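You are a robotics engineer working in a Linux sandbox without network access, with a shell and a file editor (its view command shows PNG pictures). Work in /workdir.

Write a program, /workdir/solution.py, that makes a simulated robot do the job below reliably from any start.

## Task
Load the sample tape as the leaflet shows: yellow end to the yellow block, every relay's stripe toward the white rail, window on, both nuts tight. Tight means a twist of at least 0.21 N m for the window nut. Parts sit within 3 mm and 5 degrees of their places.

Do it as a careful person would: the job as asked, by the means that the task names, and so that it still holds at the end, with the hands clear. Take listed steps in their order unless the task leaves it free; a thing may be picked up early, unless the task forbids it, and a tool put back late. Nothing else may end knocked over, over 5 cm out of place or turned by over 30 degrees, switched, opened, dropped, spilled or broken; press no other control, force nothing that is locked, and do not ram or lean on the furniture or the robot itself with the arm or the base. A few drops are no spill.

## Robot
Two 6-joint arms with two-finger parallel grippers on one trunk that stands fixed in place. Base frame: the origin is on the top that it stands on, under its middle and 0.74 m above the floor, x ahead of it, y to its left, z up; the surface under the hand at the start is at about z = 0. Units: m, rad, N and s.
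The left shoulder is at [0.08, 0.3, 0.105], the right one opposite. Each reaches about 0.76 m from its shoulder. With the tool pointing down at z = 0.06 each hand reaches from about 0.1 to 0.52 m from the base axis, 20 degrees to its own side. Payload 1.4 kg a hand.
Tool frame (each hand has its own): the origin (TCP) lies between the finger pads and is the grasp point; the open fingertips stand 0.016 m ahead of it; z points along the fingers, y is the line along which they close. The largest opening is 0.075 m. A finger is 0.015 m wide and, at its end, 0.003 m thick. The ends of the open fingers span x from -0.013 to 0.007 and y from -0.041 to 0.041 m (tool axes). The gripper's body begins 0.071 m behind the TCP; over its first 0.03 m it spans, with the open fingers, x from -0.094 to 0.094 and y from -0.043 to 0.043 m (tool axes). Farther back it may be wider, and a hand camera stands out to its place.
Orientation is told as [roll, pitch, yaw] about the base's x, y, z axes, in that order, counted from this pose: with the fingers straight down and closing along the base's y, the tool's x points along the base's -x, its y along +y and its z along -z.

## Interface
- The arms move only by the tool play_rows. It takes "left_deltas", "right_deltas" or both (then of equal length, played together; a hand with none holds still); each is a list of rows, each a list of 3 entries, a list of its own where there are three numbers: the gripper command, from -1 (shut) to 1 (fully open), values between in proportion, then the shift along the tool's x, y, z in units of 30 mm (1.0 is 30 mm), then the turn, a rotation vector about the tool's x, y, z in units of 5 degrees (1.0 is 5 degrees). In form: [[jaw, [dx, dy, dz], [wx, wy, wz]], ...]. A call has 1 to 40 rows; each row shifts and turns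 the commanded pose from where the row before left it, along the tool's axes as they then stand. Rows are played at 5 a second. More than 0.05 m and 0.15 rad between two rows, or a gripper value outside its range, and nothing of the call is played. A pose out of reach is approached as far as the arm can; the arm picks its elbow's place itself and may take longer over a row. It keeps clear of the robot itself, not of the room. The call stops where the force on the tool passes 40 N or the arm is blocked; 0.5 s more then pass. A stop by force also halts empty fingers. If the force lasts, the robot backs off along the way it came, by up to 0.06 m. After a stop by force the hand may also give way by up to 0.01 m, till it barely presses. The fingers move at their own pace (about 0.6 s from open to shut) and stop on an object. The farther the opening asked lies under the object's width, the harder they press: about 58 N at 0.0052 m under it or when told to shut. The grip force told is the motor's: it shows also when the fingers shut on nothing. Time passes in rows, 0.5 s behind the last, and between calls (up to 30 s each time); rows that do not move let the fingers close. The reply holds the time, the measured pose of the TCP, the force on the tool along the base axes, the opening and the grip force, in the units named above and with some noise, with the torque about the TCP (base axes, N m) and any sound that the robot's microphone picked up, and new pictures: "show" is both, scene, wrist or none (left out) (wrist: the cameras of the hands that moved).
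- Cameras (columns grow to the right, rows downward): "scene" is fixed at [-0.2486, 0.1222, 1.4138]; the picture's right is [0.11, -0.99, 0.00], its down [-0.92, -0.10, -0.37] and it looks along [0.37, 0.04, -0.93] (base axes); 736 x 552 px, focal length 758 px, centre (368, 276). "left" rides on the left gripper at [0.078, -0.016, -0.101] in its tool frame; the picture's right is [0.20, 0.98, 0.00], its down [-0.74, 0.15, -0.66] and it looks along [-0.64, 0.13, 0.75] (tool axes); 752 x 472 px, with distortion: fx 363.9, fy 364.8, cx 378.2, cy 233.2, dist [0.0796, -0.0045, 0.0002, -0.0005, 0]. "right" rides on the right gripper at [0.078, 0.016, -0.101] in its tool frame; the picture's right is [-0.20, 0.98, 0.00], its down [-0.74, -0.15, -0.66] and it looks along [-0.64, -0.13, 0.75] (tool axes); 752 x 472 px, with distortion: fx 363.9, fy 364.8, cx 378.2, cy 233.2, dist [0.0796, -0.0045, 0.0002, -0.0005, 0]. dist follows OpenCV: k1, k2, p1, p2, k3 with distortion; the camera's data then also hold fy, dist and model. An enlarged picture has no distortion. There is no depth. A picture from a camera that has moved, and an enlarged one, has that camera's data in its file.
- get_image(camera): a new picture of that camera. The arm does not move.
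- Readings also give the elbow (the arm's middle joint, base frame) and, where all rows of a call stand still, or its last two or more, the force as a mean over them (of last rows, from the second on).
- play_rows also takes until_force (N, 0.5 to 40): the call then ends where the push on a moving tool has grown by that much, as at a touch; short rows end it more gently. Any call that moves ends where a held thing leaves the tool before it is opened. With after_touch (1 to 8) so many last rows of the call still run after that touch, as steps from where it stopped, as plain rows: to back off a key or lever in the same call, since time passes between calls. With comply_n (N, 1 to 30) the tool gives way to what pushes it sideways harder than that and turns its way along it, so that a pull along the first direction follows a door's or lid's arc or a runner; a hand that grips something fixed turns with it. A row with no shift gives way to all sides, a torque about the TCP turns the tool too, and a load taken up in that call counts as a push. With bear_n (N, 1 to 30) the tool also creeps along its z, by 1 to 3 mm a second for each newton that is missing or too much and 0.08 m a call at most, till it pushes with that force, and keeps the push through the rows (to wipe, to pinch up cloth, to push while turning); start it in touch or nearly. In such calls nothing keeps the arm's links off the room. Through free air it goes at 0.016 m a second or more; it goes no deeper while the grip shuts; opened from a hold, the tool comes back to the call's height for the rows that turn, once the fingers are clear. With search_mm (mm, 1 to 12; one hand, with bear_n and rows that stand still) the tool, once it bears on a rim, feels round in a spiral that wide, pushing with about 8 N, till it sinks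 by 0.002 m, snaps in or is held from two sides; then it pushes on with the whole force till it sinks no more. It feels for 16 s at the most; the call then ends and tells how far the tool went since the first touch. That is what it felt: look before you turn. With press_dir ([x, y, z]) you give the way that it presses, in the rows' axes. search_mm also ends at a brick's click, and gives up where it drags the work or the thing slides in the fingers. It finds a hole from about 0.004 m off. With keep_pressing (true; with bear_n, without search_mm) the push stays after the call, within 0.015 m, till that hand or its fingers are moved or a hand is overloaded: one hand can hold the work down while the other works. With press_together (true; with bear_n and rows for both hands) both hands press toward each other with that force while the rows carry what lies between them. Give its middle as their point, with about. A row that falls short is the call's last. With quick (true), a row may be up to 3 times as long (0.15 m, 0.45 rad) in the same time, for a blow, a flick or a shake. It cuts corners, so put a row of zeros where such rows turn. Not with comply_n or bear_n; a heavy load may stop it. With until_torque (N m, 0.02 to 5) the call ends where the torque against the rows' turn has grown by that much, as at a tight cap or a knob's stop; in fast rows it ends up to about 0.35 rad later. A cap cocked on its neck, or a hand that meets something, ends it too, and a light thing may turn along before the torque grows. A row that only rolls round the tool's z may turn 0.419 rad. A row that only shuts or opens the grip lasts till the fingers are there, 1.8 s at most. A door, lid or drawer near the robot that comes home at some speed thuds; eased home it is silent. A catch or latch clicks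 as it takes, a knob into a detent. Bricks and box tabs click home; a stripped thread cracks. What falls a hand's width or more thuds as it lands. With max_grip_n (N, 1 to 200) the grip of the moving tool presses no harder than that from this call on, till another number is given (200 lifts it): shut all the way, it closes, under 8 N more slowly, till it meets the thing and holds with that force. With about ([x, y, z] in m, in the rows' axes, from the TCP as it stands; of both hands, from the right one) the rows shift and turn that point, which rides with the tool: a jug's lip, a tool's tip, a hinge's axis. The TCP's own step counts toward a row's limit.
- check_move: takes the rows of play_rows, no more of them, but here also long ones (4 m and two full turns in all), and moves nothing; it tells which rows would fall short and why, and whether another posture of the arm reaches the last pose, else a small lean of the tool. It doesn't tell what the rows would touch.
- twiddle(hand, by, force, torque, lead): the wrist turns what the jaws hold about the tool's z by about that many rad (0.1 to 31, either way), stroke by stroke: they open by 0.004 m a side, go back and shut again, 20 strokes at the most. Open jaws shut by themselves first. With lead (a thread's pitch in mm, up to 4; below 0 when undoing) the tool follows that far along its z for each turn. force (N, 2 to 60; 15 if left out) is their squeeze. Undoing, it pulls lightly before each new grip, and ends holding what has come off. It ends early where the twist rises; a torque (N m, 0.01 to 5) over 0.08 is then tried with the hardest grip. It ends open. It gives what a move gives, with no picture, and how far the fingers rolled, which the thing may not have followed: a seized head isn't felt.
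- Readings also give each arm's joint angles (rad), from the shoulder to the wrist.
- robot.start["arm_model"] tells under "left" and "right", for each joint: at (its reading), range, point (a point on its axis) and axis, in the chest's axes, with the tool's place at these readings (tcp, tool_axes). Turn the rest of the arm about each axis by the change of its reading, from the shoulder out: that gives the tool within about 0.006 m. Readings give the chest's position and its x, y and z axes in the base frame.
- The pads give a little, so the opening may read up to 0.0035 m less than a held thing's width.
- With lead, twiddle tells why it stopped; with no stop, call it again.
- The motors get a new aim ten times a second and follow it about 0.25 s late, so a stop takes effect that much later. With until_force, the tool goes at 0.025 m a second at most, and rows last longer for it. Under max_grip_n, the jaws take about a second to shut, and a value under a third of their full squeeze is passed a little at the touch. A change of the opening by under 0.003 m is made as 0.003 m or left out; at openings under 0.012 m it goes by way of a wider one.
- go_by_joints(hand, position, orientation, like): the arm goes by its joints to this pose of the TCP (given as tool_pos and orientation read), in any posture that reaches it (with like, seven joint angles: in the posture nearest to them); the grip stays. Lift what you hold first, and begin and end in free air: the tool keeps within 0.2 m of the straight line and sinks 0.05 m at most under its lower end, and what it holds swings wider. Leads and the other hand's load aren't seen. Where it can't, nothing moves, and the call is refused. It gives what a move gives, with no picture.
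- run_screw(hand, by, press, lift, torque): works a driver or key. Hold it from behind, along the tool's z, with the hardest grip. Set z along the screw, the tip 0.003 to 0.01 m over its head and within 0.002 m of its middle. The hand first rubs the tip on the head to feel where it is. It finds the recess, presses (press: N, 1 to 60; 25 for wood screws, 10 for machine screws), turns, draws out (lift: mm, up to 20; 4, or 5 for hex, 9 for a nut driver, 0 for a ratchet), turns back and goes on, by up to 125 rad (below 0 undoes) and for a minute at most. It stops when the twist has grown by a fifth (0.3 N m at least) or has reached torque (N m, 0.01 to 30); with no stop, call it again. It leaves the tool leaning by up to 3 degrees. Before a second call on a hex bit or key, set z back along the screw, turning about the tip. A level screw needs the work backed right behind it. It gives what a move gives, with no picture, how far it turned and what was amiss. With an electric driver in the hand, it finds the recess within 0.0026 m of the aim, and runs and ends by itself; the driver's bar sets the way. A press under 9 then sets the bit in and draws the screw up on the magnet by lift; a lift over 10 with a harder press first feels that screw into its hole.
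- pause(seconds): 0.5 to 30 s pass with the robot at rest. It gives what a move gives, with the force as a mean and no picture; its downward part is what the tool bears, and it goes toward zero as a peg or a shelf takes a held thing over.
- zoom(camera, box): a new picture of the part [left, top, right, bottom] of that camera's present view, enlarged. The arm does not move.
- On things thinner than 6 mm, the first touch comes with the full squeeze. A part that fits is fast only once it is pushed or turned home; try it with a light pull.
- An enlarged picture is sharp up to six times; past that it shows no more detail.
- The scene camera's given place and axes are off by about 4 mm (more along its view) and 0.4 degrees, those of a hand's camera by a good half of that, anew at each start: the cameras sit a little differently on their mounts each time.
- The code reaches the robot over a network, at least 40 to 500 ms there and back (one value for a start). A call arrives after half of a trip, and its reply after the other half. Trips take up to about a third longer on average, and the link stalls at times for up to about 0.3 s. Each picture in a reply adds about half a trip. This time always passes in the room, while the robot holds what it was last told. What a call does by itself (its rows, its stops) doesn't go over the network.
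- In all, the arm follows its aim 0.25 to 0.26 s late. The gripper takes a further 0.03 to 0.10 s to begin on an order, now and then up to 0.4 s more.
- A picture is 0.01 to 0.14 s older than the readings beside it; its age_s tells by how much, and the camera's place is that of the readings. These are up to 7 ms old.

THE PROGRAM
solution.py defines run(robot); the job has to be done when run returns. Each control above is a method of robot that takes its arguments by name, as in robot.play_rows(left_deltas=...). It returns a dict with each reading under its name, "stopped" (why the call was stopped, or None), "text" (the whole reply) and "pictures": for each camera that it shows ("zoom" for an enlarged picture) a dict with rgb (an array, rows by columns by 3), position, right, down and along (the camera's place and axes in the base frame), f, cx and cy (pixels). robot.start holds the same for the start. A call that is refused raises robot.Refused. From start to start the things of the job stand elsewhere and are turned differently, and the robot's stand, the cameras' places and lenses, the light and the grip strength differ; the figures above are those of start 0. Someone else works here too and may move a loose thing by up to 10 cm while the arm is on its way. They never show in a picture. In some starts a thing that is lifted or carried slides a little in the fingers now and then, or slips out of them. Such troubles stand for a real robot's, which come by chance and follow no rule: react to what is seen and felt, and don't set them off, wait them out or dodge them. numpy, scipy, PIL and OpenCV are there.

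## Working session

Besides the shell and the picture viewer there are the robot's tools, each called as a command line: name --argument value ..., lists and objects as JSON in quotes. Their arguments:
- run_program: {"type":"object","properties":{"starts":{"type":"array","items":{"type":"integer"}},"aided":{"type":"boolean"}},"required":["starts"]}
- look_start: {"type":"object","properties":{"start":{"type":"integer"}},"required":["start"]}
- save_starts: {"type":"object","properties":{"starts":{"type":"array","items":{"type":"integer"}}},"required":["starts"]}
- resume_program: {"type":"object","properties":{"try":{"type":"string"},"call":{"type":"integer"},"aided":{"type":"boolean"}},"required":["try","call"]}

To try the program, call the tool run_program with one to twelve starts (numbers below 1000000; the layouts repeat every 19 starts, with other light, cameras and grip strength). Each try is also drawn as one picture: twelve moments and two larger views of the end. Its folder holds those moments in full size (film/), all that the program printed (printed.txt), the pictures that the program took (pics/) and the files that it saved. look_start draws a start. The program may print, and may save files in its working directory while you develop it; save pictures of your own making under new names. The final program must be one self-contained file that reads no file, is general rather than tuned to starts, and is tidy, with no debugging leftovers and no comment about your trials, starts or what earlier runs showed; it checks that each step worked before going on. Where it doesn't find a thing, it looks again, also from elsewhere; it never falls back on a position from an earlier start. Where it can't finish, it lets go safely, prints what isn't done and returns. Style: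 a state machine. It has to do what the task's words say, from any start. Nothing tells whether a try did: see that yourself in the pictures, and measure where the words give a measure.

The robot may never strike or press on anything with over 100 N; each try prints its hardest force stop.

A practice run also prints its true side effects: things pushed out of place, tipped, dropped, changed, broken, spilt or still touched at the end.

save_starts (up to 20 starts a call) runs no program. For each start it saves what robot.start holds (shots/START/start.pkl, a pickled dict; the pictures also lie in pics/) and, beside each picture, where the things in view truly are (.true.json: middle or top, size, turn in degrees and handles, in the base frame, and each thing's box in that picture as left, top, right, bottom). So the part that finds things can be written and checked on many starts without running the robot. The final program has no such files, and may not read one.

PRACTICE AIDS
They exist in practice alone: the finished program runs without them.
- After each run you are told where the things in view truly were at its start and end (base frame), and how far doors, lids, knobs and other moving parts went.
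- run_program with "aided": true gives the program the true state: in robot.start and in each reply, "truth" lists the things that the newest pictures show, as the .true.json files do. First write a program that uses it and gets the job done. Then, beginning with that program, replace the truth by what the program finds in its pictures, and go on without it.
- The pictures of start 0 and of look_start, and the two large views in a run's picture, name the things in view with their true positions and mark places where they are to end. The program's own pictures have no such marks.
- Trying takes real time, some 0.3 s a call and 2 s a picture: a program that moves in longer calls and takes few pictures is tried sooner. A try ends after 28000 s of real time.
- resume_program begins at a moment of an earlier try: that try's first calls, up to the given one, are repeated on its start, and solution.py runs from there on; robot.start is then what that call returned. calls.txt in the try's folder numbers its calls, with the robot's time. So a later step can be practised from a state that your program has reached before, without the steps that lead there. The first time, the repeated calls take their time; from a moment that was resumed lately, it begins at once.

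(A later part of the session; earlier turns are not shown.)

```bash
cd /workdir && cat src/hunt.py src/rec.py
```

```text
# ---------------------------------------------------------------- finding things on the table

CELL = 0.003
GRID = np.mgrid[0:1, -0.96:0.96:CELL, -0.06:0.81:CELL][::-1, 0].transpose(1, 2, 0)
AHEAD = np.array([0.3, 0, 0])       # the middle of the hands' common workspace
BOARD = 0.004                      # half the height of the boards that things may lie on


def window(mask, border=0):
    """The rows and the columns that hold the cells of a mask."""
    return tuple(slice(max(index.min(initial=10 ** 6) - border, 0), index.max(initial=0) + border + 1) for index in np.nonzero(mask))


def top_view(pictures, grid, others):
    """Eight layers of edges and four of colours: what the pictures show at the grid's points, as if seen from above."""
    total, weights = np.zeros((12,) + grid.shape[:2], np.float32), np.full(grid.shape[:2], 0.03, np.float32)
    for picture in pictures:
        pixels, sight = picture.project(grid), picture.eye - grid
        weight = np.minimum(0.5 * sight[..., 2] / dot(sight, sight), 1).astype(np.float32) ** 4
        seen = picture.shows(pixels) & (weight > 0.001)
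        seen[seen] = picture.sees(grid[seen], others)
        if seen.any():
            rows, columns = part = window(seen, 3)
            weight = (weight * cv2.erode(seen.astype(np.float32), None, iterations=2))[part]
            edges = directions(sample(picture.tone, pixels[part]), 1)
            total[:8, rows, columns] += weight * (edges - edges.mean(0))
            total[8:, rows, columns] += weight * sample(picture.colours, pixels[part]).transpose(2, 0, 1)
            weights[part] += weight
    return total / weights


def hunt(pictures, kind, lift, others, count, wanted):
    """Scores and poses, the best first, in which a thing that lies flat so high over the table matches the pictures.
    Only the wanted cells of the grid count."""
    shape, middle = kind.sign, lift - kind.shape.low[2] * kind.small
    rim = np.flatnonzero((np.abs(shape.points[:, 2] - kind.top) < 2 * MM) & (np.abs(shape.tangents[:, 2]) < 0.1))
    rim = rim[::len(rim) // 100 + 1]
    _, field, members = np.unique(2 * shape.colour + shape.present, return_inverse=True, return_counts=True)
    marks = np.vstack([shape.points[rim], shape.spots])
    weights = np.r_[np.minimum(shape.weight[rim], 1) / len(rim), 0.3 * (shape.present - 0.5) / members[field]].astype(np.float32)
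    border = int(length(marks[:, :2]).max() / CELL) + 2
    grid, wanted = GRID[window(wanted, border)], wanted[window(wanted, border)]
    layers = np.pad(top_view(pictures, grid + (middle + kind.top) * EZ, others), ((0, 0), (border, border), (border, border)))
    part = rows, columns = window(wanted)
    best, yaws = np.zeros(wanted.shape, np.float32), np.zeros(wanted.shape)
    for yaw in np.arange(0, 1 if kind.small else 360 / len(kind.twins), 3) * DEG:
        turn, score = spin(EZ, yaw), np.zeros_like(best[part])
        kinds = np.r_[direction_index(np.cross(EZ, rotate(turn, shape.tangents[rim]))), 8 + shape.colour]
        for layer, (u, v, _), weight in zip(kinds, np.round(rotate(turn, marks) / CELL).astype(int) + border, weights):
            cv2.scaleAdd(layers[layer, v:, u:][rows, columns], float(weight), score, score)
        yaws[part][score > best[part]] = yaw
        best[part] = np.maximum(best[part], score * wanted[part])
    found = []
    while len(found) < count and best.max() > 0:
        cell = np.unravel_index(np.argmax(best), best.shape)
        found.append((best[cell], shift(grid[cell] + middle * EZ) @ spin(EZ, yaws[cell])))
        best[length(grid - grid[cell]) < (0.02 if kind.small else 0.05)] = 0
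    return found


def within(place, radius):
    """The cells of the grid that are near a place."""
    return length((GRID - place)[..., :2]) < radius


def sighting(picture, kind, guess, others):
    """The fit of the jig from a rough guess, if the picture shows enough of it and bears it out."""
    if len(Edges(picture, kind.shape, guess, others).index) > 350:
        fit = best_fit(picture, kind, [slid(picture, kind, guess @ spin(EZ, a * DEG), 50, others) for a in (-6, -3, 0, 3, 6)], 10, others)
        if fit.score > kind.belief + 0.05:
            fit.picture, fit.seen = picture, inverse(picture.pose) @ fit.pose
            return fit


def find_leaflet(pictures, others):
    fits = [Fit(pictures, LEAFLET.shape, pose, (20, 14, 10, 7, 5), (0.02, 0.02, MM, 0.2 * DEG, 0.2 * DEG, 0.1), others=others)
            for _, pose in hunt(pictures, LEAFLET, 0, others, 3, within(AHEAD, 0.5))]
    LOG("leaflet", scores=[round(fit.score, 2) for fit in fits], pose=max(fits, key=lambda fit: fit.score).pose)
    return [Thing(LEAFLET, fit.pose) for fit in sorted(fits, key=lambda fit: fit.score)[-1:] if fit.score > LEAFLET.belief]


def find_parts(pictures, kind, room, middle, radius, fallen):
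    """Things of a kind that may lie within a radius of a place, besides those that are known, the likeliest first.
    One that may have fallen is also looked for on top of other things."""
    near, free = within(middle, radius), room.gap(GRID + 0.012 * EZ, floor=False) > 0.004
    count, found = 24 if kind is NUT else 14 if kind.small else 4, []
    guesses = hunt(pictures, kind, BOARD, room.things, count, near & free)
    covered = near & ~free & (room.gap(GRID + 0.08 * EZ, floor=False) > 0.01)
    if fallen and covered.any():
        guesses += hunt(pictures, kind, BLOCK_TOP, room.things, count // 2, covered)
    for score, pose in guesses:
        thing = Thing(kind, pose)
        hull = carry(shift(4 * MM * EZ) @ pose, kind.hull[kind.hull[:, 2] > kind.top - 2 * MM])
        views = sorted(pictures, key=lambda picture: length(picture.eye - thing.place) - 2 * picture.sees(hull, room.things).mean())
        cloud = carry(pose, 1.5 * kind.hull + 0.01 * unit(kind.hull))
        fits = [(recognise(picture, thing, picture.hiding(cloud, room.things)), unit(thing.place - picture.eye)) for picture in views[:3]]
        scores = [fit.score * (length(np.cross(fit.pose[:3, 3] - thing.place, ray)) < 0.012 + kind.size / 6) for fit, ray in fits]
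        thing.rank = 2 * score + np.sort(scores)[-2:].mean() - 4 * max(length(thing.place - middle) - 0.8 * radius, 0)
        thing.rank -= 0.4 * sum(length(thing.place - blank) < 0.025 for blank in room.blanks)
        found.append(thing)
    found.sort(key=lambda thing: -thing.rank)
    LOG("found", kind=kind.name, things=[(round(t.rank, 2), t.place.round(3).tolist(), round(heading(t.pose) / DEG)) for t in found[:11 if kind is RELAY else 4]])
    return found


# ---------------------------------------------------------------- recognising a part at close range

def tilts(angles, ways):
    """Rotations that lean the vertical by each of the angles in so many ways."""
    return np.concatenate([np.eye(4)[None]] + [spin(around(np.arange(ways) * 2 * np.pi / ways), np.full(ways, a * DEG)) for a in angles])


RELAY_TURNS = (tilts((17, 34), 8)[:, None, None] @ spin(EZ, np.arange(24) * 15 * DEG)[:, None] @ FACES).reshape(-1, 4, 4)


def votes(colours):
    """How much these colours speak for a relay's orange, for its white and for its black."""
    return colours[..., :3] @ np.float32([[2, -1, -1], [0, 1.6, 0], [0, 0, 0.6]]) - np.float32([1, 0.6, 0.3])


def relay_guesses(picture, place, others):
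    """Poses of a relay near a place, first flat ones and then any, for which the colours of the picture speak most."""
    shape, cell, half, reach = RELAY.shape, 0.002, 9, 11
    sight = unit(picture.eye - place)
    right = unit(np.cross(sight, picture.pose[:3, 1]))
    axes = np.array([right, np.cross(sight, right)])
    cells = cell * np.moveaxis(np.mgrid[-half - reach:half + reach + 1, -half - reach:half + reach + 1], 0, -1)
    pixels = picture.project(place + cells @ axes)
    field = votes(sample(picture.colours, pixels)) * picture.shows(pixels)[..., None]
    for other in others:
        known = carry(other.pose, other.shape.spots[(other.shape.colour == WARM) & (other.shape.present > 0)])
        known = length(pixels[..., None, :] - picture.project(known[picture.sees(known, others)])) < 4 * picture.scale(place)
        field[known.any(-1)] = np.minimum(field[known.any(-1)], 0)
    turns, size = RELAY_TURNS[:, :3, :3], 2 * half + 1
    u, v = np.round(axes @ turns @ shape.spots.T / cell).astype(int).transpose(1, 0, 2) + half
    slots = np.ravel_multi_index((np.arange(len(turns))[:, None], shape.colour, u, v), (len(turns), 3, size, size))
    areas = shape.area * np.maximum(sight @ turns @ shape.spot_normals.T, 0)
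    templates = np.bincount(slots.ravel(), areas.ravel(), len(turns) * 3 * size * size).astype(np.float32).reshape(len(turns), -1)
    scores = templates @ sliding_window_view(field, (size, size), (0, 1)).reshape((2 * reach + 1) ** 2, -1).T
    places = picture.at_height(pixels[half:-half, half:-half].reshape(-1, 2), place[2])
    guesses, merit = [], scores.max(1)
    for count in [24 * len(FACES)] * 5 + [len(turns)] * 6:
        k = np.argmax(merit[:count])
        guesses.append(frame(turns[k], places[np.argmax(scores[k])]))
        merit[(turns * turns[k]).sum((1, 2)) > 1 + 2 * np.cos(22 * DEG)] = -np.inf
    return guesses


def nut_guesses(picture, place, others):
    """Poses of a nut near a place whose outlines lie best on the picture's edges: upright, overturned, leaning and on its rim."""
    scale, guesses = picture.scale(place), []
    for turns, count in ((FACES[:1], 1), (FACES[5:], 1), (tilts((17, 34, 48), 12), 4), (tilts((90,), 24), 3)):
        poses = shift(place) @ turns
        found = [Edges(picture, NUT.shape, pose).slide(22 * scale, max(2, int(round(scale)))) for pose in poses]
        guesses += [picture.swung(poses[k], found[k][0]) for k in np.argsort([-score for _, score in found])[:count]]
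    return guesses


def slid(picture, kind, pose, reach, others=()):
    """The pose moved across the picture, by up to reach mm, to where the outlines lie best."""
    scale = picture.scale(pose[:3, 3])
    return picture.swung(pose, Edges(picture, kind.shape, pose, others).slide(reach * scale, max(2, int(round(scale))))[0])


def refine(picture, kind, guess, reach, others=(), lit=True, **options):
    """Fits a part from a guess that is within reach mm. Out of the hand's shadow, wrong colours lower a relay's score,
    and a small part gets a bonus for the colours or the edges that it explains."""
    scale = picture.scale(guess[:3, 3])
    last = max(2, kind.roughness * scale)
    reaches = np.round(np.geomspace(max(reach * scale, last + 1), last, 4 + int(reach))).astype(int)
    fit = Fit([picture], kind.shape, guess, reaches, others=others, **options)
    fit.score *= ramp(fit.count, 10, 40)
    if kind.small:
        taken = any(length(fit.pose[:3, 3] - other.place) < 0.012 for other in others if other.kind is kind)
        fit.score *= ramp(kind.foot(fit.pose) / picture.eye[2], -0.11, -0.055) * (not taken)
    if kind is RELAY and lit:
        areas, colours = kind.shape.colouring(picture, fit.pose, others)
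        support = areas @ votes(colours)[np.arange(len(areas)), kind.shape.colour]
        fit.score, fit.bonus = fit.score * ramp(support / (areas.sum() + 10), -0.1, 0.65) * ramp(support, 0, 260), support / 1000 * (not taken)
    if kind is NUT and lit:
        fit.score *= ramp(fit.count, 50, 150) * (1 - ramp(kind.foot(fit.pose), 0.02, 0.04) * np.sin(lean(fit.pose)) ** 2 / 2)
        fit.bonus = fit.count * (fit.score - 0.5) / 350
    return fit


def best_of(fits):
    return max(fits, key=lambda fit: fit.score + fit.bonus)


def best_fit(picture, kind, guesses, reach, others=(), **options):
    """The best of the fits from several guesses. Near twin edges can hold a fit back, so it is also tried nearer and farther."""
    best = best_of(refine(picture, kind, guess, reach, others, **options) for guess in guesses)
    nudges = [shift(share * (best.pose[:3, 3] - picture.eye)) @ best.pose for share in (-0.025, 0.025) if kind.small]
    return best_of([best] + [refine(picture, kind, guess, 1, others, **options) for guess in nudges])


def yellow_ends(picture, pose, others):
    """How yellow a strip is at the end that should be so, and at the other."""
    areas, colours = STRIP.shape.colouring(picture, pose, others)
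    return [weights @ colours[:, WARM] / (weights.sum() + 8) for weights in (areas * (STRIP.shape.present == end) for end in (1, 0))]


def levelled(pose):
    """The pose turned to lie flat on its lowest face."""
    up = FACES[np.argmax(FACES[:, 2, :3] @ pose[2, :3]), 2, :3]
    axis = np.cross(up, pose[2, :3])
    return pose @ spin(unit(axis), np.arcsin(min(length(axis), 1)))


def recognise(picture, thing, others=(), anew=True):
    """Fits a thing that may be a little off. Taken anew, a small one may also be turned any way."""
    kind = thing.kind
    if not kind.small:
        guesses = [slid(picture, kind, thing.pose @ spin(EZ, a * DEG), 11, others) for a in (0, -3, 3)]
        fit = best_fit(picture, kind, guesses + [thing.pose], 6, others)
        fit = best_fit(picture, kind, fit.pose @ shift(np.outer((0, -POCKET_PITCH, POCKET_PITCH), EX)), 3, others)
        if kind is STRIP and yellow_ends(picture, fit.pose, others)[1] > 0.4:
            fit = refine(picture, kind, fit.pose @ spin(EZ, np.pi), 2, others)
        return fit
    guesses = (relay_guesses if kind is RELAY else nut_guesses)(picture, thing.place, others) if anew else []
    fit = best_fit(picture, kind, guesses + [thing.pose, slid(picture, kind, thing.pose, 11, others)], 3, others)
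    flat = best_fit(picture, kind, [levelled(fit.pose)], 2, others, slack=[0.02] * 3 + [0.6 * DEG] * 3)
    if flat.score + flat.bonus > fit.score + fit.bonus - 0.04:
        fit = flat
    if kind is NUT:
        axis = fit.pose[:3, 2]
        fit.pose = fit.pose @ spin(EZ, angle_about(axis, fit.pose[:3, 0], EX if abs(axis[2]) > 0.99 else np.cross(EZ, axis)))
    return fit
```

```bash
cd /workdir && cat src/arm.py src/plan.py
```

```text
# ---------------------------------------------------------------- the arms

class Trouble(Exception):
    """A step did not go as it should."""


class Thing:
    def __init__(self, kind, pose):
        self.kind, self.pose, self.score = kind, pose, 0.0
        self.doubts, self.spoiled = 0, []   # how often it was missed, and the grips that failed on it
        self.distance = None                # from the camera of the hand that holds it, once a touch has told that

    @property
    def shape(self):
        return self.kind.shape

    @property
    def place(self):
        return self.pose[:3, 3]

    def hides(self, points, eye):
        back = inverse(self.pose)
        return self.shape.covers(carry(back, points), carry(back, eye))


class Room:
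    """What is known to stand on the table, and the places where a close look found nothing."""

    def __init__(self):
        self.things, self.blanks = [Thing(BODY, np.eye(4))], []

    def gap(self, points, without=(), floor=True):
        """How far each point is from the table and the things on it, up to 5 cm."""
        gap = np.minimum(points[..., 2] + (0 if floor else 1), 0.05)
        for thing in self.things:
            if thing not in without:
                local = carry(inverse(thing.pose), points)
                near = ((local > thing.shape.low - 0.05) & (local < thing.shape.high + 0.05)).all(-1)
                gap[near] = np.minimum(gap[near], thing.shape.gap(local[near]))
        return gap


# An arm's errors: offsets of its six joints, their give under load, the shift of its foot, and a twist of its tool.
GIVE = DEG * np.array([0, 0.1, 0.08, 0.33, 0.2, 0.2])
ERROR_SPREAD = np.r_[DEG * np.array([1, 1.2, 1.2, 2, 2, 3, 0.001, 0.1, 0.1, 0.3, 0.5, 0.5]), [2 * MM] * 3, [MM] * 3, [0.2 * DEG] * 3]
LINK_MASS = (0, 1.0, 0.9, 0.4, 0.35, 0.7)
MOST_LEAD = np.array([9 * MM, 9 * MM, 9 * MM, 1.5 * DEG])
BACK_OFF, LIFT = shift(-0.035 * EZ), shift(0.035 * EZ)
PARKED = DEG * np.array([-45, -16, 91, 80, 60, 60])
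SWEEPS = DEG * np.array([[(swing, -16, 91, 80, 60, 109) for swing in np.linspace(-81, 48, 6)],
                         [(swing, -3, 83, 82, 108, -102) for swing in np.linspace(62, -60, 6)]])


class Arm:
    """One arm. `read` is the tool's pose as the motors tell it, `pose` where the tool is reckoned to be in truth."""

    def __init__(self, robot, side, room):
        self.robot, self.side, self.room = robot, side, room
        self.kin = Kinematics(robot.start["arm_model"][side], np.array(robot.start["chest position"]))
        self.errors = np.zeros(len(ERROR_SPREAD))
        self.take(robot.start)
        lens = robot.start["pictures"][side]
        self.view, self.centre, self.f = np.array(lens["rgb"].shape[1::-1], float), np.array([lens["cx"], lens["cy"]]), lens["f"]
        self.mount = inverse(self.read) @ camera_pose(lens)
        self.aim, self.adrift, self.jaw = self.read, True, FULL_OPENING
        self.held, self.in_hand = None, None

    def take(self, reply):
        side = self.side
        self.read = frame(Rotation.from_euler("xyz", reply[side + "_orientation"]).as_matrix() @ TOOL_DOWN, reply[side + "_tool_pos"])
        self.q, self.opening = self.kin.joints(self.read), reply[side + "_opening"]
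        self.push, self.twist = reply[side + "_contact_force"][2], reply[side + "_wrist_torque"][2]

    def bend(self, q, errors):
        """By how much the joints truly stand off their readings."""
        kin = self.kin
        links = kin.links(q)
        centres = [*((kin.points[k] + kin.points[k + 1]) / 2 for k in range(3)), (kin.points[3] + kin.wrist0) / 2,
                   kin.wrist0, kin.wrist0 + 0.07 * kin.tool0[:3, 2]]
        mass, moment, load = 0, 0, np.zeros(q.shape)
        for k in range(5, 0, -1):
            mass, moment = mass + LINK_MASS[k], moment + LINK_MASS[k] * carry(links[k], centres[k])
            load[..., k] = dot(rotate(links[k], kin.axes[k]), np.cross(moment - mass * carry(links[k], kin.points[k]), -9.81 * EZ))
        return errors[:6] + (GIVE + errors[6:12]) * load

    def true_pose(self, q, errors=None):
        errors = self.errors if errors is None else errors
        return shift(errors[12:15]) @ self.kin.tool(q + self.bend(q, errors)) @ untwist(errors[15:])

    def joints(self, pose):
        """The readings at which the tool truly has this pose."""
        q = self.kin.joints(shift(-self.errors[12:15]) @ pose @ inverse(untwist(self.errors[15:])))
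        return q - self.bend(q - self.errors[:6], self.errors)

    @property
    def pose(self):
        return self.true_pose(self.q)

    def strain(self, pose):
        """0 for a pose in easy reach, growing toward the ends of the joints' ranges, and infinite beyond."""
        q = self.joints(pose)
        margin = np.minimum(self.kin.margin(q), (q[..., 2] - 12 * DEG) / 2)
        wrist = carry(pose, carry(inverse(self.kin.tool0), self.kin.wrist0))
        aloof = length((wrist - self.kin.base * [1, -1, 0])[..., :2]) > 0.22
        return np.where((margin > 4 * DEG) & (np.abs(q[..., 0]) < 125 * DEG) & aloof, np.exp(-margin / (7 * DEG)), np.inf)

    def play(self, aims, **options):
        """Commands the tool through these poses, in the motors' terms, one row each. False if a rise of torque ends that."""
        for first in range(0, len(aims), 40):
            rows = []
            for aim in aims[first:first + 40]:
                step, self.aim = twist(inverse(self.aim) @ aim), aim
                rows.append([float(np.clip(2 * self.jaw / FULL_OPENING - 1, -1, 1)), (step[:3] / 0.03).tolist(), (step[3:] / (5 * DEG)).tolist()])
            try:
                reply = self.robot.play_rows(**{self.side + "_deltas": rows}, **options)
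            except self.robot.Refused as refusal:
                reply = {"stopped": str(refusal)}
            else:
                self.take(reply)
            if reply["stopped"] or "short by" in reply["text"]:
                self.aim, self.adrift = self.read, True
                if "until_torque" in options and "torque" in str(reply["stopped"]):
                    return False
                raise Trouble("%s arm: %s" % (self.side, reply["stopped"] or "out of reach"))
        return True

    def steps(self, q0, q1, stride=0.04, angle=0.13):
        """Joint angles from q0 to q1, near enough to each other for rows."""
        T = self.kin.tool(np.linspace(q0, q1, 9))
        moves = inverse(T[:-1]) @ T[1:]
        count = 8 * max(length(moves[:, :3, 3]).max() / stride, Rotation.from_matrix(moves[:, :3, :3]).magnitude().max() / angle)
        return np.linspace(q0, q1, int(count) + 2)[1:]

    def outline(self):
        """Points of the hand and of what it holds, in the tool's axes, and the room that each should keep."""
        points, room = hand_points(max(self.jaw, self.opening))
        if self.held:
            extra = carry(self.in_hand, self.held.kind.hull)
            points, room = np.vstack([points, extra]), np.r_[room, np.zeros(len(extra))]
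        return points, room

    def spare(self, poses, *without):
        """How much room the hand and what it holds have to spare in each of these poses."""
        points, keep = self.outline()
        return (self.room.gap(carry(poses[:, None], points), [self.held, *without]) - keep).min(1)

    def travel(self, goal):
        """Goes to a pose, or to joint angles, by the shortest of several routes that keeps clear of things."""
        if self.adrift:
            with suppress(self.robot.Refused):
                angles = Rotation.from_matrix(self.aim[:3, :3] @ TOOL_DOWN).as_euler("xyz")
                self.take(self.robot.go_by_joints(hand=self.side, position=self.aim[:3, 3].tolist(), orientation=angles.tolist()))
                self.adrift = False
        start, end = self.kin.joints(self.aim), goal if goal.ndim == 1 else self.joints(goal)
        points, _ = self.outline()

        def raised(q, height):
            T = self.true_pose(q)
            return np.clip(self.joints(shift(max(height - T[2, 3], 0) * EZ) @ T), self.kin.low + 5 * DEG, self.kin.high - 5 * DEG)

        def tucked(q):
            return np.r_[np.clip(q[0], -90 * DEG, 50 * DEG), DEG * np.array([-5, 95, 80, 90]), q[5]]

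        def cost(path):
            T = self.true_pose(path)
            where = carry(T[:, None], points)
            gap = np.minimum(self.room.gap(where, [self.held]), where[..., 2] - 0.03)
            wanted = np.minimum(0.03, np.minimum(*(gap[k].min() + 0.3 * length(where - where[k]).max(1) for k in (0, -1))))
            return len(path) + 4000 * np.maximum(wanted - gap.min(1), 0).max()

        routes = [[]] + [[raised(start, h), raised(end, h)] for h in (0.11, 0.15)]
        routes.append([raised(start, 0.13), tucked(start), tucked(end), raised(end, 0.13)])
        routes = [list(zip([start] + via, via + [end])) for via in routes]
        route = min(routes, key=lambda legs: cost(np.vstack([start] + [self.steps(a, b, 0.02, 0.1) for a, b in legs])))
        self.play(self.kin.tool(np.vstack([self.steps(a, b) for a, b in route] + [end])))

    def glide(self, goal, stride=0.012, lead=np.zeros(4), **options):
        """Goes straight to a pose nearby. The command may lead it by a shift and a yaw."""
        start, end = self.aim, self.kin.tool(self.joints(goal))
        end = shift(lead[:3]) @ spin(EZ, lead[3], end[:3, 3]) @ end
        distance, angle = apart(start, end)
        count = int(max(distance / stride, angle / 0.08)) + 1
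        self.play([between(start, end, (k + 1) / count) for k in range(count)], **options)

    def follow(self, goal):
        """Goes to a pose nearby, on the assumption that the soft joints will trail their command as they do now."""
        self.glide(goal, 0.005, np.clip(offset(self.read, self.aim), -MOST_LEAD, MOST_LEAD))

    def miss(self, goal):
        return offset(self.pose, goal)

    def sink(self, goal, most, size=None):
        """Lowers the tool to a pose in short steps that also mend its place; False if it bears on something with the most
        force allowed. Joints that keep their direction keep their lag, so it never goes up. Given the size of what it holds,
        it takes its time to have the ends of that within a millimetre."""
        for _ in range(10):
            miss = self.miss(goal)
            height, aside = -miss[2], size and length(miss[:2]) + abs(miss[3]) * size / 2 > MM
            LOG("step", off=np.r_[miss[:3], 0, 0, miss[3]], push=self.push)
            if self.push > most or height < (-MM if aside else MM):
                break
            stride = 0.5 * MM if aside and height < 2 * MM else min(max(2 * MM, height / 2), height)
            self.follow(shift((height - stride) * EZ) @ goal)
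        return self.push <= most

    def work_in(self, goal, most):
        """Lowers the tool to a pose, and rubs in circles if what it holds catches on a rim; False if that stays caught."""
        for radius in (4 * MM, 6 * MM, 8 * MM):
            if self.sink(goal, most):
                return True
            LOG("rub", radius=radius)
            self.play([*(shift(radius * around(np.arange(13) * np.pi / 6)) @ self.aim), self.aim])
        return self.sink(goal, most)

    def rise(self):
        """Lifts the tool, or draws it back where it cannot go straight up."""
        ways = np.array([LIFT @ self.pose, self.pose @ BACK_OFF])
        self.glide(ways[np.argmax(np.isfinite(self.strain(ways)))])

    def fingers(self, opening, **options):
        self.jaw = opening
        self.play([self.aim], **options)

    def look(self, point=None, span=None):
        """A picture from the hand's camera: its whole view, or a span of so many metres about a point."""
        corner, size = np.zeros(2), self.view
        if point is not None:
            local = carry(inverse(self.pose @ self.mount), point)
            scale = self.f / max(local[2], 0.05)
            size = self.view * np.clip(span * scale / self.view[1], 1 / 6, 1)
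            corner = np.clip(self.centre + scale * local[:2] - size / 2, 0, self.view - size)
        reply = self.robot.zoom(camera=self.side, box=[int(v) for v in (*corner, *(corner + size))])
        picture = Picture(reply["pictures"]["zoom"])
        picture.arm, picture.q, picture.opening = self, self.q, self.opening
        self.register(picture)
        return picture

    def register(self, picture):
        """Gives a picture of this arm its camera's true place and marks what the hand hides in it."""
        picture.tool = self.true_pose(picture.q)
        picture.pose = picture.tool @ self.mount
        picture.hidden[:] = 0
        hide_fingers(picture, picture.opening)

    def find_mount(self, pictures):
        """Finds how the camera sits on the hand from the fingers in its pictures."""
        for picture in pictures:
            picture.pose = self.mount
            picture.hidden[:] = 0
        shape, guesses = finger_shape(pictures[0].opening), shift(4 * MM * np.mgrid[-1:2, -1:2, -1:2].reshape(3, -1).T)
        fit = best_of(Fit(pictures, shape, guess, (16, 12, 8, 6, 4, 3, 2), [4 * MM] * 3 + [0.25 * DEG] * 3) for guess in guesses)
        if fit.score > 0.4:
            self.mount = inverse(fit.pose) @ self.mount
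        LOG("mount", score=fit.score, off=twist(fit.pose))
        for picture in pictures:
            self.register(picture)

    def viewpoints(self, point, distances):
        """Joint angles at which the camera has a point in clear view, the camera's places, and how cramped each view is."""
        yaw, way, tilt, distance, aside = (a.ravel() for a in np.meshgrid(
            np.arange(0, 360, 20) * DEG, np.arange(0, 360, 45) * DEG, np.array([0, 14, 28, 42]) * DEG, distances, (0, -0.45, 0.45)))
        R = (spin(around(way), tilt) @ spin(EZ, yaw))[:, :3, :3] @ TOOL_DOWN
        T = frame(R, point - rotate(R, carry(self.mount, distance[:, None] * unit(np.outer(aside, EX) + [0, -0.3, 1]))))
        fine = ((tilt > 0) | (way == 0)) & (self.strain(T) < 0.5)
        T, aside = T[fine], aside[fine]
        eyes, spare, lowest = carry(T, self.mount[:3, 3]), self.spare(T), carry(T[:, None], self.outline()[0])[..., 2].min(1)
        sight = point + np.linspace(0.4, 1, 7)[:, None] * (eyes - point)[:, None]
        clear = (spare > 0.008) & (lowest > 0.045) & (self.room.gap(sight, [self.held]).min(1) > 0.01)
        cramped = 2 * np.abs(aside) + 3 * ramp(spare, 0.018, 0.008) + 3 * ramp(lowest, 0.07, 0.045)
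        return self.joints(T[clear]), eyes[clear], cramped[clear]


def calibrate(arms, sightings, jig):
    """Finds the arms' errors and the jig's pose from sightings of it."""
    count = len(ERROR_SPREAD)
    play = np.diag(np.square([MM] * 3 + [0.2 * DEG] * 3))
    whiten = np.array([np.linalg.inv(np.linalg.cholesky(np.linalg.inv(fit.information) + play)) for fit in sightings])
    owner = np.array([arms.index(fit.picture.arm) for fit in sightings])
    q, seen = np.array([fit.picture.q for fit in sightings]), np.array([fit.seen for fit in sightings])

    def jig_pose(x):
        return shift([x[-3], x[-2], 0]) @ spin(EZ, x[-1])

    def misfit(x):
        off = np.zeros((len(q), 4, 4))
        for k, arm in enumerate(arms):
            mine = owner == k
            if mine.any():
                off[mine] = inverse(jig_pose(x)) @ arm.true_pose(q[mine], ERROR_SPREAD * x[k * count:(k + 1) * count]) @ arm.mount @ seen[mine]
        off = np.einsum("nij,nj->ni", whiten, np.hstack([off[:, :3, 3], Rotation.from_matrix(off[:, :3, :3]).as_rotvec()]))
        return np.r_[(off / (1 + dot(off, off)[:, None] / 40) ** 0.25).ravel(), x[:-3]]

    x = least_squares(misfit, np.r_[np.concatenate([arm.errors / ERROR_SPREAD for arm in arms]), jig.place[:2], heading(jig.pose)], x_scale="jac").x
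    for k, arm in enumerate(arms):
        arm.errors = ERROR_SPREAD * x[k * count:(k + 1) * count]
    jig.pose = jig_pose(x)
    LOG("calibrate", n=len(q), rms=np.sqrt((misfit(x)[:6 * len(q)] ** 2).mean()), worst=np.abs(misfit(x)[:6 * len(q)]).max(), pose=jig.pose)


# ---------------------------------------------------------------- choosing a grip, and where to change it

FINGER_ROOM = 0.016
HOP, TIPPED = 1.5, 0.4             # the costs of putting a thing down, and of doing so a little aslant


def efforts(arm, thing, poses):
    """The cost of holding a thing in each of the poses with each of its grips; infinite where the hand cannot."""
    kind = thing.kind
    T = poses[:, None, None] @ kind.grips
    tilt = np.pi - lean(T)
    cost = np.where((tilt < 52 * DEG) & (np.abs(T[..., 2, 1]) < 0.6), kind.awkward + 0.8 * tilt ** 2 + T[..., 2, 1] ** 2, np.inf)
    some = np.nonzero(np.isfinite(cost))
    cost[some] += arm.strain(T[some]) + np.maximum(arm.strain(T[some] @ BACK_OFF), arm.strain(LIFT @ T[some]))
    some = np.nonzero(np.isfinite(cost))
    points, keep = map(np.array, zip(*(hand_points(width + FINGER_ROOM) for width in kind.widths)))
    spare = (arm.room.gap(carry(T[some][:, None], points[some[1]]), [thing]) - keep[some[1]]).min(1, initial=1)
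    cost[some] += np.where(spare > 0, 0.3 * np.exp(-spare / 0.004), np.inf)
    return cost


def resting_poses(arms, thing):
    """Poses in which a thing can be put down between the arms, clear of everything else."""
    kind, room = thing.kind, arms[0].room
    spots = np.mgrid[0.13:0.41:0.02, -0.3:0.35:0.02, 0.05:0.06:1].reshape(3, -1).T
    free = room.gap(spots * [1, 1, 0.2], [thing], floor=False)
    rank = np.max([length(spots - arm.kin.base) for arm in arms], 0) + 5 * (0.05 - free)
    chosen = []
    for k in np.argsort(rank):
        if len(chosen) < (8 if kind.small else 20) and all(length(spots[k] - spot) > 0.07 for spot in chosen):
            chosen.append(spots[k])
    poses = (shift(chosen)[:, None, None] @ spin(EZ, np.arange(12) * 30 * DEG)[:, None] @ kind.faces).reshape(-1, 4, 4)
    poses[:, 2, 3] -= kind.foot(poses)
    return poses[room.gap(carry(poses[:, None], kind.hull), [thing], floor=False).min(1) > 0.015]


class Plan:
    """The arm and the grip for a thing's next move, and its goal: the seat, or a rest from which it is taken anew."""

    def __init__(self, arms, thing, seat):
        kind = thing.kind
        lying = shift(max(-kind.foot(thing.pose), 0) * EZ) @ thing.pose
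        taking = np.array([efforts(arm, thing, lying[None])[0] for arm in arms])
        for grip in thing.spoiled:
            taking[grip] += 1.0
        seating = np.array([efforts(arm, thing, seat.poses(seat.release)) for arm in arms]) + seat.awkward
        direct = onward = seating.min(1)
        if (taking + direct).min() > taking.min() + HOP:
            rests = resting_poses(arms, thing)
            holding = np.array([efforts(arm, thing, rests) for arm in arms])
            putting = HOP + reduce(np.minimum, (np.roll(holding, (-dy, -dp), (2, 3)) + TIPPED * abs(dp) for dy, dp in kind.leeway))
            for _ in range(4 if len(rests) else 0):
                via = putting + (holding + onward[:, None]).min((0, 2, 3))[:, None, None]
                onward = np.minimum(direct, via.min(1))
        self.choice = a, y, p = np.unravel_index(np.argmin(taking + onward), taking.shape)
        self.cost = (taking + onward)[a, y, p]
        self.arm, self.grip, self.width = arms[a], kind.grips[y, p], kind.widths[y]
        self.twin, self.rest = np.argmin(seating[a, :, y, p]), None
        if onward[a, y, p] < direct[a, y, p]:
            k = np.argmin(via[a, :, y, p])
            others = tuple(((kind.leeway + (y, p)) % kind.grips.shape[:2]).T)
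            other = np.argmin(holding[a, k][others] + TIPPED * np.abs(kind.leeway[:, 1]))
            self.rest = rests[k] @ kind.grips[others][other] @ inverse(self.grip)


class Seat:
    """A part's place in the jig or in the part of another seat. The part meets that from `entry` above its place, and is
    let go `release` above it. A large part becomes one with the jig, which is then of the kind `whole`."""

    def __init__(self, name, kind, base, place, entry, release, whole=None, awkward=0.0):
        self.name, self.kind, self.base, self.place = name, kind, base, np.array(place)
        self.entry, self.release, self.whole, self.awkward = entry, release, whole, awkward
        self.thing, self.tight, self.done = None, False, False

    @property
    def pose(self):
        return self.thing.pose

    def poses(self, height=0.0):
        return self.base.pose @ shift(self.place + height * EZ) @ self.kind.twins

    def misfit(self, pose):
        """How far the middle of a part in this pose is beside its place, and how high over that its foot is at most."""
        off = inverse(self.poses()[0]) @ pose
        foot = self.kind.hull * [1, 1, 0] + self.kind.shape.low[2] * EZ
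        return length(off[:2, 3]), (carry(off, foot) - foot)[:, 2].max()

    def holds(self, pose):
        """Whether a part in this pose has dropped home. One picture tells a small part's height only roughly."""
        aside, height = self.misfit(pose)
        if not self.kind.small:
            return aside < 0.0028 and height < 0.004
        return aside < 0.0035 and height < (0.0125 if self.kind is NUT else 0.007)


def leaflet_steps(jig):
    """The seats in the order of the leaflet."""
    strip = Seat("the strip", STRIP, jig, (0, 0, PLATE_TOP), 0.02, 0.0, FILLED_JIG)
    relays = [Seat("relay %d" % (k + 1), RELAY, strip, ((k - 3.5) * POCKET_PITCH, 0, 0.0105), 0.0195, 0.0118) for k in range(8)]
    window = Seat("the window", WINDOW, jig, (0, 0, BLOCK_TOP), STUD_TOP - BLOCK_TOP, 0.0, CLOSED_JIG)
    plumb = np.where(PITCHES == 0, 0, np.inf)
    nuts = [Seat("the nut at the %s block" % end, NUT, jig, (x, 0, BLOCK_TOP + 0.014), 0.016, 0.0095, awkward=plumb)
            for end, x in (("yellow", -STUD_X), ("black", STUD_X))]
    return [strip, *relays, window, *nuts]
```

```bash
cd /workdir && cat src/parts.py src/hand.py
```

```text
# ---------------------------------------------------------------- the parts

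STUD_X, STUD_TOP, BLOCK_TOP, PLATE_TOP = 0.122, 0.0585, 0.0375, 0.016
STRIP_HEIGHT, POCKET_PITCH = 0.021, 0.024


def jig_shape(spacing=3):
    """x from the yellow to the black block, y toward the white rail, z = 0 at the table."""
    s = Shape(spacing)
    s.box((-138, -45, 2), (138, 45, 16), 1.5)
    for end in (-1, 1):
        s.box((end * 106.5, -28, 14), (end * 138, 28, 37.5), 1.0, foot=0)
        s.box((end * 26, 15.15, 14), (end * 106.5, 43.15, 35.8), 0.8, foot=0)
        s.box((end * 26, -15.15, 14), (end * 106.5, -27.15, 35.8), 0.8, foot=0)
        s.lathe(end * 122, 0, [(4, 37.5), (4, 56.9), (3, 58.5)], (0.3, 0.5, 1))
        s.paint((end * 30, 18, 35.8), (end * 103, 40, 35.8), EZ, PALE, spacing=12)
        s.paint((end * 109, -25, 37.5), (end * 135, 25, 37.5), EZ, WARM, end < 0, 7)
    s.patch(-136.5, -100.4, -41.5, -32.5, 16)
    return s.finish()


def strip_shape(spacing=2):
    """x from the yellow end on, z = 0 under the pockets."""
    s = Shape(spacing)
    s.patch(-106, 106, -22, 22, 21)
    for x in (np.arange(8) - 3.5) * 24:
        s.patch(x - 9.3, x + 9.3, -13.3, 13.3, 21)
        s.box((x - 9.85, -13.8, 0), (x + 9.85, 13.8, 20), foot=1, weight=0.3, solid=False)
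        if x < 84:
            s.block((x + 9.3, -13.8, 0), (x + 14.7, 13.8, 21))
    s.edge((-94.2, -18, 21), (-94.2, 18, 21), EZ)
    for side in (-1, 1):
        s.block((-106, side * 13.3, 20.5), (106, side * 22, 21))
        s.block((-93.8, side * 13.3, 0), (93.8, side * 13.8, 21))
        s.block((side * 93.3, -13.3, 20.5), (side * 106, 13.3, 21))
        s.block((side * 93.3, -13.3, 0), (side * 93.8, 13.3, 21))
        s.edge((-106, side * 18, 21), (-94.2, side * 18, 21), EZ)
        s.paint((side * 96, -16, 21), (side * 104, 16, 21), EZ, WARM, side < 0)
    return s.finish()


def window_shape(spacing=3):
    s = Shape(spacing)
    for side in (-1, 1):
        s.box((-136, side * 26, 0), (136, side * 23, 5.1), 0.5, foot=1)
        s.box((side * 136, -23, 0), (side * 133, 23, 5.1), 0.5, foot=1, weight=2)
        s.ring(side * 122, 0, 5, 4.9, (0, 1), (0, 1), 0.5)
        s.paint((-134, side * 24, 5.1), (134, side * 25, 5.1), EZ, BLUE, spacing=12)
    s.lathe(0, 0, [(8, 5), (8, 9), (11, 11), (11, 23), (9, 25)], (1, 0, 2, 2, 2))
    return s.finish()


def relay_shape(spacing=1):
    """The origin in its middle, the stripe toward +y."""
    s, x, y, z = Shape(spacing), 7.5, 6.5, 3.4
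    s.box((-x, -12, -8.2), (x, 12, 9), 0.8, foot=1)
    s.edge((-7, y, 9), (7, y, 9), EZ, weight=2)
    s.edge((-7, 12, z), (7, 12, z), EY, weight=2)
    for side in (-1, 1):
        s.edge((side * x, y, z), (side * x, y, 8.2), side * EX, weight=2)
        s.edge((side * x, y, z), (side * x, 11.2, z), side * EX, weight=2)
        s.paint((side * x, -12, -8), (side * x, 12, z), side * EX, WARM, spacing=3.5)
        s.paint((side * x, -12, z), (side * x, y, 9), side * EX, WARM, spacing=3)
        s.paint((side * x, y, z), (side * x, 12, 9), side * EX, PALE, spacing=2.7)
    s.paint((-x, -12, 9), (x, y, 9), EZ, WARM, spacing=3)
    s.paint((-x, -12, -8), (x, -12, 9), -EY, WARM, spacing=3.3)
    s.paint((-x, 12, -8), (x, 12, z), EY, WARM, spacing=3.3)
    s.paint((-x, y, 9), (x, 12, 9), EZ, PALE, spacing=2.7)
    s.paint((-x, 12, z), (x, 12, 9), EY, PALE, spacing=2.7)
    s.paint((-x, -12, -8.5), (x, 12, -8.5), -EZ, DARK, spacing=4)
    return s.finish()


def blot_shape():
    """How a relay looks from afar, whichever way it lies."""
    s = Shape(4)
    s.ring(0, 0, 5, 11, (0, 1), (0, 1), 0.05)
    s.paint((-6, -6, 5), (6, 6, 5), EZ, WARM, spacing=3)
    for x, y, _ in 23 * around(np.arange(12) * np.pi / 6):
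        s.paint((x - 1, y - 1, 5), (x + 1, y + 1, 5), EZ, WARM, 0)
    return s.finish()


def nut_shape(spacing=0.8):
    """The origin in the middle of its axis, the hub toward -z."""
    s = Shape(spacing)
    s.lathe(0, 0, [(8.3, -9), (9, -8.3), (9, -2.91), (14.55, -2.9), (14.55, 9)], (0.6, 0.6, 0, 1, 1))
    s.ring(0, 0, 9, 4.24, (0, 1), (0, 1), 3)
    s.ring(0, 0, -9, 4.24, (0, -1), (0, -1), 3)
    s.paint((-10, -10, 9), (10, 10, 9), EZ, BLUE, 0, 5)
    return s.finish()


def leaflet_shape(spacing=6):
    """The origin in the middle of its foot; it leans back toward +y."""
    s = Shape(spacing)
    face = unit([0, -265, 134])
    s.outline([(-210, 0, 1), (210, 0, 1), (210, 134, 265), (-210, 134, 265)], face)
    s.paint((-210, 4, 1), (210, 16, 1), EZ, PALE)
    s.paint((-210, -16, 1), (210, -4, 1), EZ, PALE, 0)
    for side in (-1, 1):
        s.paint((side * 216, 0, 1), (side * 246, 12, 1), EZ, PALE, 0, 6)
    s.solids.append((np.array([EX, -EX, EY, EZ, face]), MM * np.array([210, 210, 193, 265, 0])))
    return s.finish()


def body_shape():
    """The trunk and the feet of the arms."""
    s = Shape(50)
    s.lathe(0, 0, [(53, 0), (53, 55)], (1, 1))
    s.lathe(0, 0, [(28, 0), (28, 900)], (1, 1))
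    for side in (-1, 1):
        s.lathe(60, 300 * side, [(68, 0), (68, 380)], (1, 1))
        s.box((-20, 185 * side, 0), (104, 415 * side, 58))
    return s.finish()


PITCHES = wrap(np.arange(24) * 15 * DEG)
TIP = MM * np.array([0.8, 0, 16])
FACES = np.array([np.eye(4), spin(EY, np.pi / 2), spin(EY, -np.pi / 2), spin(EX, np.pi / 2), spin(EX, -np.pi / 2), spin(EX, np.pi)])


class Kind:
    """A kind of thing: its shape, the height in it (mm) of the outlines that tell it from afar, and the fit score from
    which a sighting of it is believed."""

    def __init__(self, name, shape, top=0, belief=0.5, roughness=0.5, sign=None):
        self.name, self.shape, self.top, self.belief, self.roughness = name, shape, top * MM, belief, roughness
        self.sign, self.twins = sign or shape, FACES[:1]
        self.hull = shape.points[::max(1, len(shape.points) // 60)]
        self.size = length(shape.high - shape.low)
        self.small = self.size < 0.06

    def held(self, yaws, widths, tip, depth=0, faces=1, twins=1):
        """Its grips, by yaw and pitch: their widths, the height of the fingertips in it when it is upright and otherwise how far
        they pass its middle (all in mm). It can be set down on so many faces, and looks the same in so many turns."""
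        upright = np.cos(PITCHES) > 0.8
        heights = MM * np.where(upright, tip + 5.5 * np.abs(np.sin(PITCHES)), 0)
        turned = spin(EZ, DEG * np.array(yaws))[:, None] @ frame(TOOL_DOWN) @ spin(EY, PITCHES)
        self.grips = shift(heights[:, None] * EZ) @ turned @ shift(np.outer(~upright, MM * depth * EZ) - TIP)
        self.awkward = np.where(upright | self.small, 0.0, np.inf)
        self.widths = MM * np.resize(widths, len(yaws))
        self.faces, self.twins = FACES[:faces], spin(EZ, np.arange(twins) * 2 * np.pi / twins)
        # Steps of yaw and pitch to the grips that stand for a grip when it is set down: a small thing rights itself.
        self.leeway = np.array([(y, p) for y in range(0, len(yaws), len(yaws) // twins) for p in ((0, 1, -1) if self.small else (0,))])
        return self

    def foot(self, pose):
        """The height of its lowest point in a pose."""
        return (pose[..., 2, :3] @ self.shape.points.T).min(-1) + pose[..., 2, 3]


BODY, LEAFLET, JIG = Kind("robot", body_shape()), Kind("leaflet", leaflet_shape(), 1, 0.3), Kind("jig", jig_shape(), 36.5, 0.4)
FILLED_JIG = Kind("jig", jig_shape().add(strip_shape(3), PLATE_TOP * EZ), 36.5, 0.4)
CLOSED_JIG = Kind("jig", jig_shape().add(strip_shape(6), PLATE_TOP * EZ).add(window_shape(), BLOCK_TOP * EZ), 36.5, 0.4)
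STRIP = Kind("strip", strip_shape(), 21).held((0, 180), 44, 13)
RELAY = Kind("relay", relay_shape(), 5, 0.56, sign=blot_shape()).held((0, 90, 180, 270), (24, 15), 1, faces=5)
WINDOW = Kind("window", window_shape(), 5).held(range(0, 360, 30), 22, 11, twins=2)
NUT = Kind("nut", nut_shape(), 9, 0.6, 1.1).held(range(0, 360, 30), 30, -1, depth=5, faces=2, twins=12)


# ---------------------------------------------------------------- the hand

# Sections of a finger in the tool's axes, in mm: z, x of the sloping edge, thickness. Its straight edge faces the camera.
FINGER = np.array([(14.5, -4.8, 2.4), (8.5, -10.3, 3.6), (0.5, -17.4, 5.0), (-7.5, -22.8, 6.3), (-15.5, -28.7, 8.4),
                   (-25.5, -37, 12.8), (-37.5, -49, 17.8), (-47.5, -62, 22.0), (-58, -84, 25), (-68, -94, 25)])
FINGER_FRONT, FULL_OPENING = 6.3, 0.075
PAD = np.array([0.0, 0.0, 0.0105])


def finger_corners(opening):
    """Corners of the sections of both fingers: finger, section, corner, xyz."""
    return MM * np.array([[[(x, side * (opening / MM / 2 + y), z) for x in (back, FINGER_FRONT) for y in (0, thick)]
                           for z, back, thick in FINGER] for side in (-1, 1)])


def finger_shape(opening):
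    """The outlines of the fingers that the hand's own camera sees."""
    s = Shape(1.5)
    for side, corners in zip((-1, 1), finger_corners(opening) / MM):
        for k in range(7):
            s.edge(corners[k, 3], corners[k + 1, 3], EX, side * EY)
        for k in range(4):
            s.edge(corners[k, 0], corners[k + 1, 0], -side * EY, unit(0.7 * EZ - EX))
        s.edge(corners[0, 0] + EX, corners[0, 2] - EX, -side * EY, EZ, 2)
        s.edge(corners[0, 2] - EZ / 2, corners[0, 3] - EZ / 2, EX, EZ, 6)
    return s.finish()


def hide_fingers(picture, opening):
    corners = finger_corners(opening)
    pieces = [finger[k:k + 2] for finger in corners for k in range(len(FINGER) - 1)]
    pieces.append(MM * np.array([(x, y, z) for x in (-94, 12) for y in (-66, 66) for z in (-66, -90)]))
    for piece in pieces:
        pixels = picture.project(carry(picture.tool, piece.reshape(-1, 3)))
        hull = cv2.convexHull(np.clip(pixels, -9000, 9000).astype(np.int32))
        cv2.fillConvexPoly(picture.hidden, hull, 1)
        cv2.polylines(picture.hidden, [hull], True, 1, int(3 + picture.f / 90))


def hand_points(opening):
    """Points on the fingers, the hand, its camera and the wrist, and the room that each should keep."""
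    corners = finger_corners(opening)
    corners[:, 0, :, 2] += 1.5 * MM
    fingers = np.concatenate([corners[:, :3].reshape(-1, 3), corners[:, 3:, 1::2].reshape(-1, 3),
                              corners[:, 1:6, 1::2].mean(2).reshape(-1, 3)])
    body = [(x, y, -85) for x in (-90, -40, 10) for y in (-45, 45)]
    body += [(x, y, z) for x in (65, 92) for y in (-28, 28) for z in (-90, -115)]
    body += [(-44 + x, y, z) for x, y in ((-60, 0), (40, 0), (0, -45), (0, 45)) for z in (-140, -200)]
    points = np.vstack([fingers, MM * np.array(body)])
    return points, np.clip(-0.12 * points[:, 2], 0, 0.012)
```

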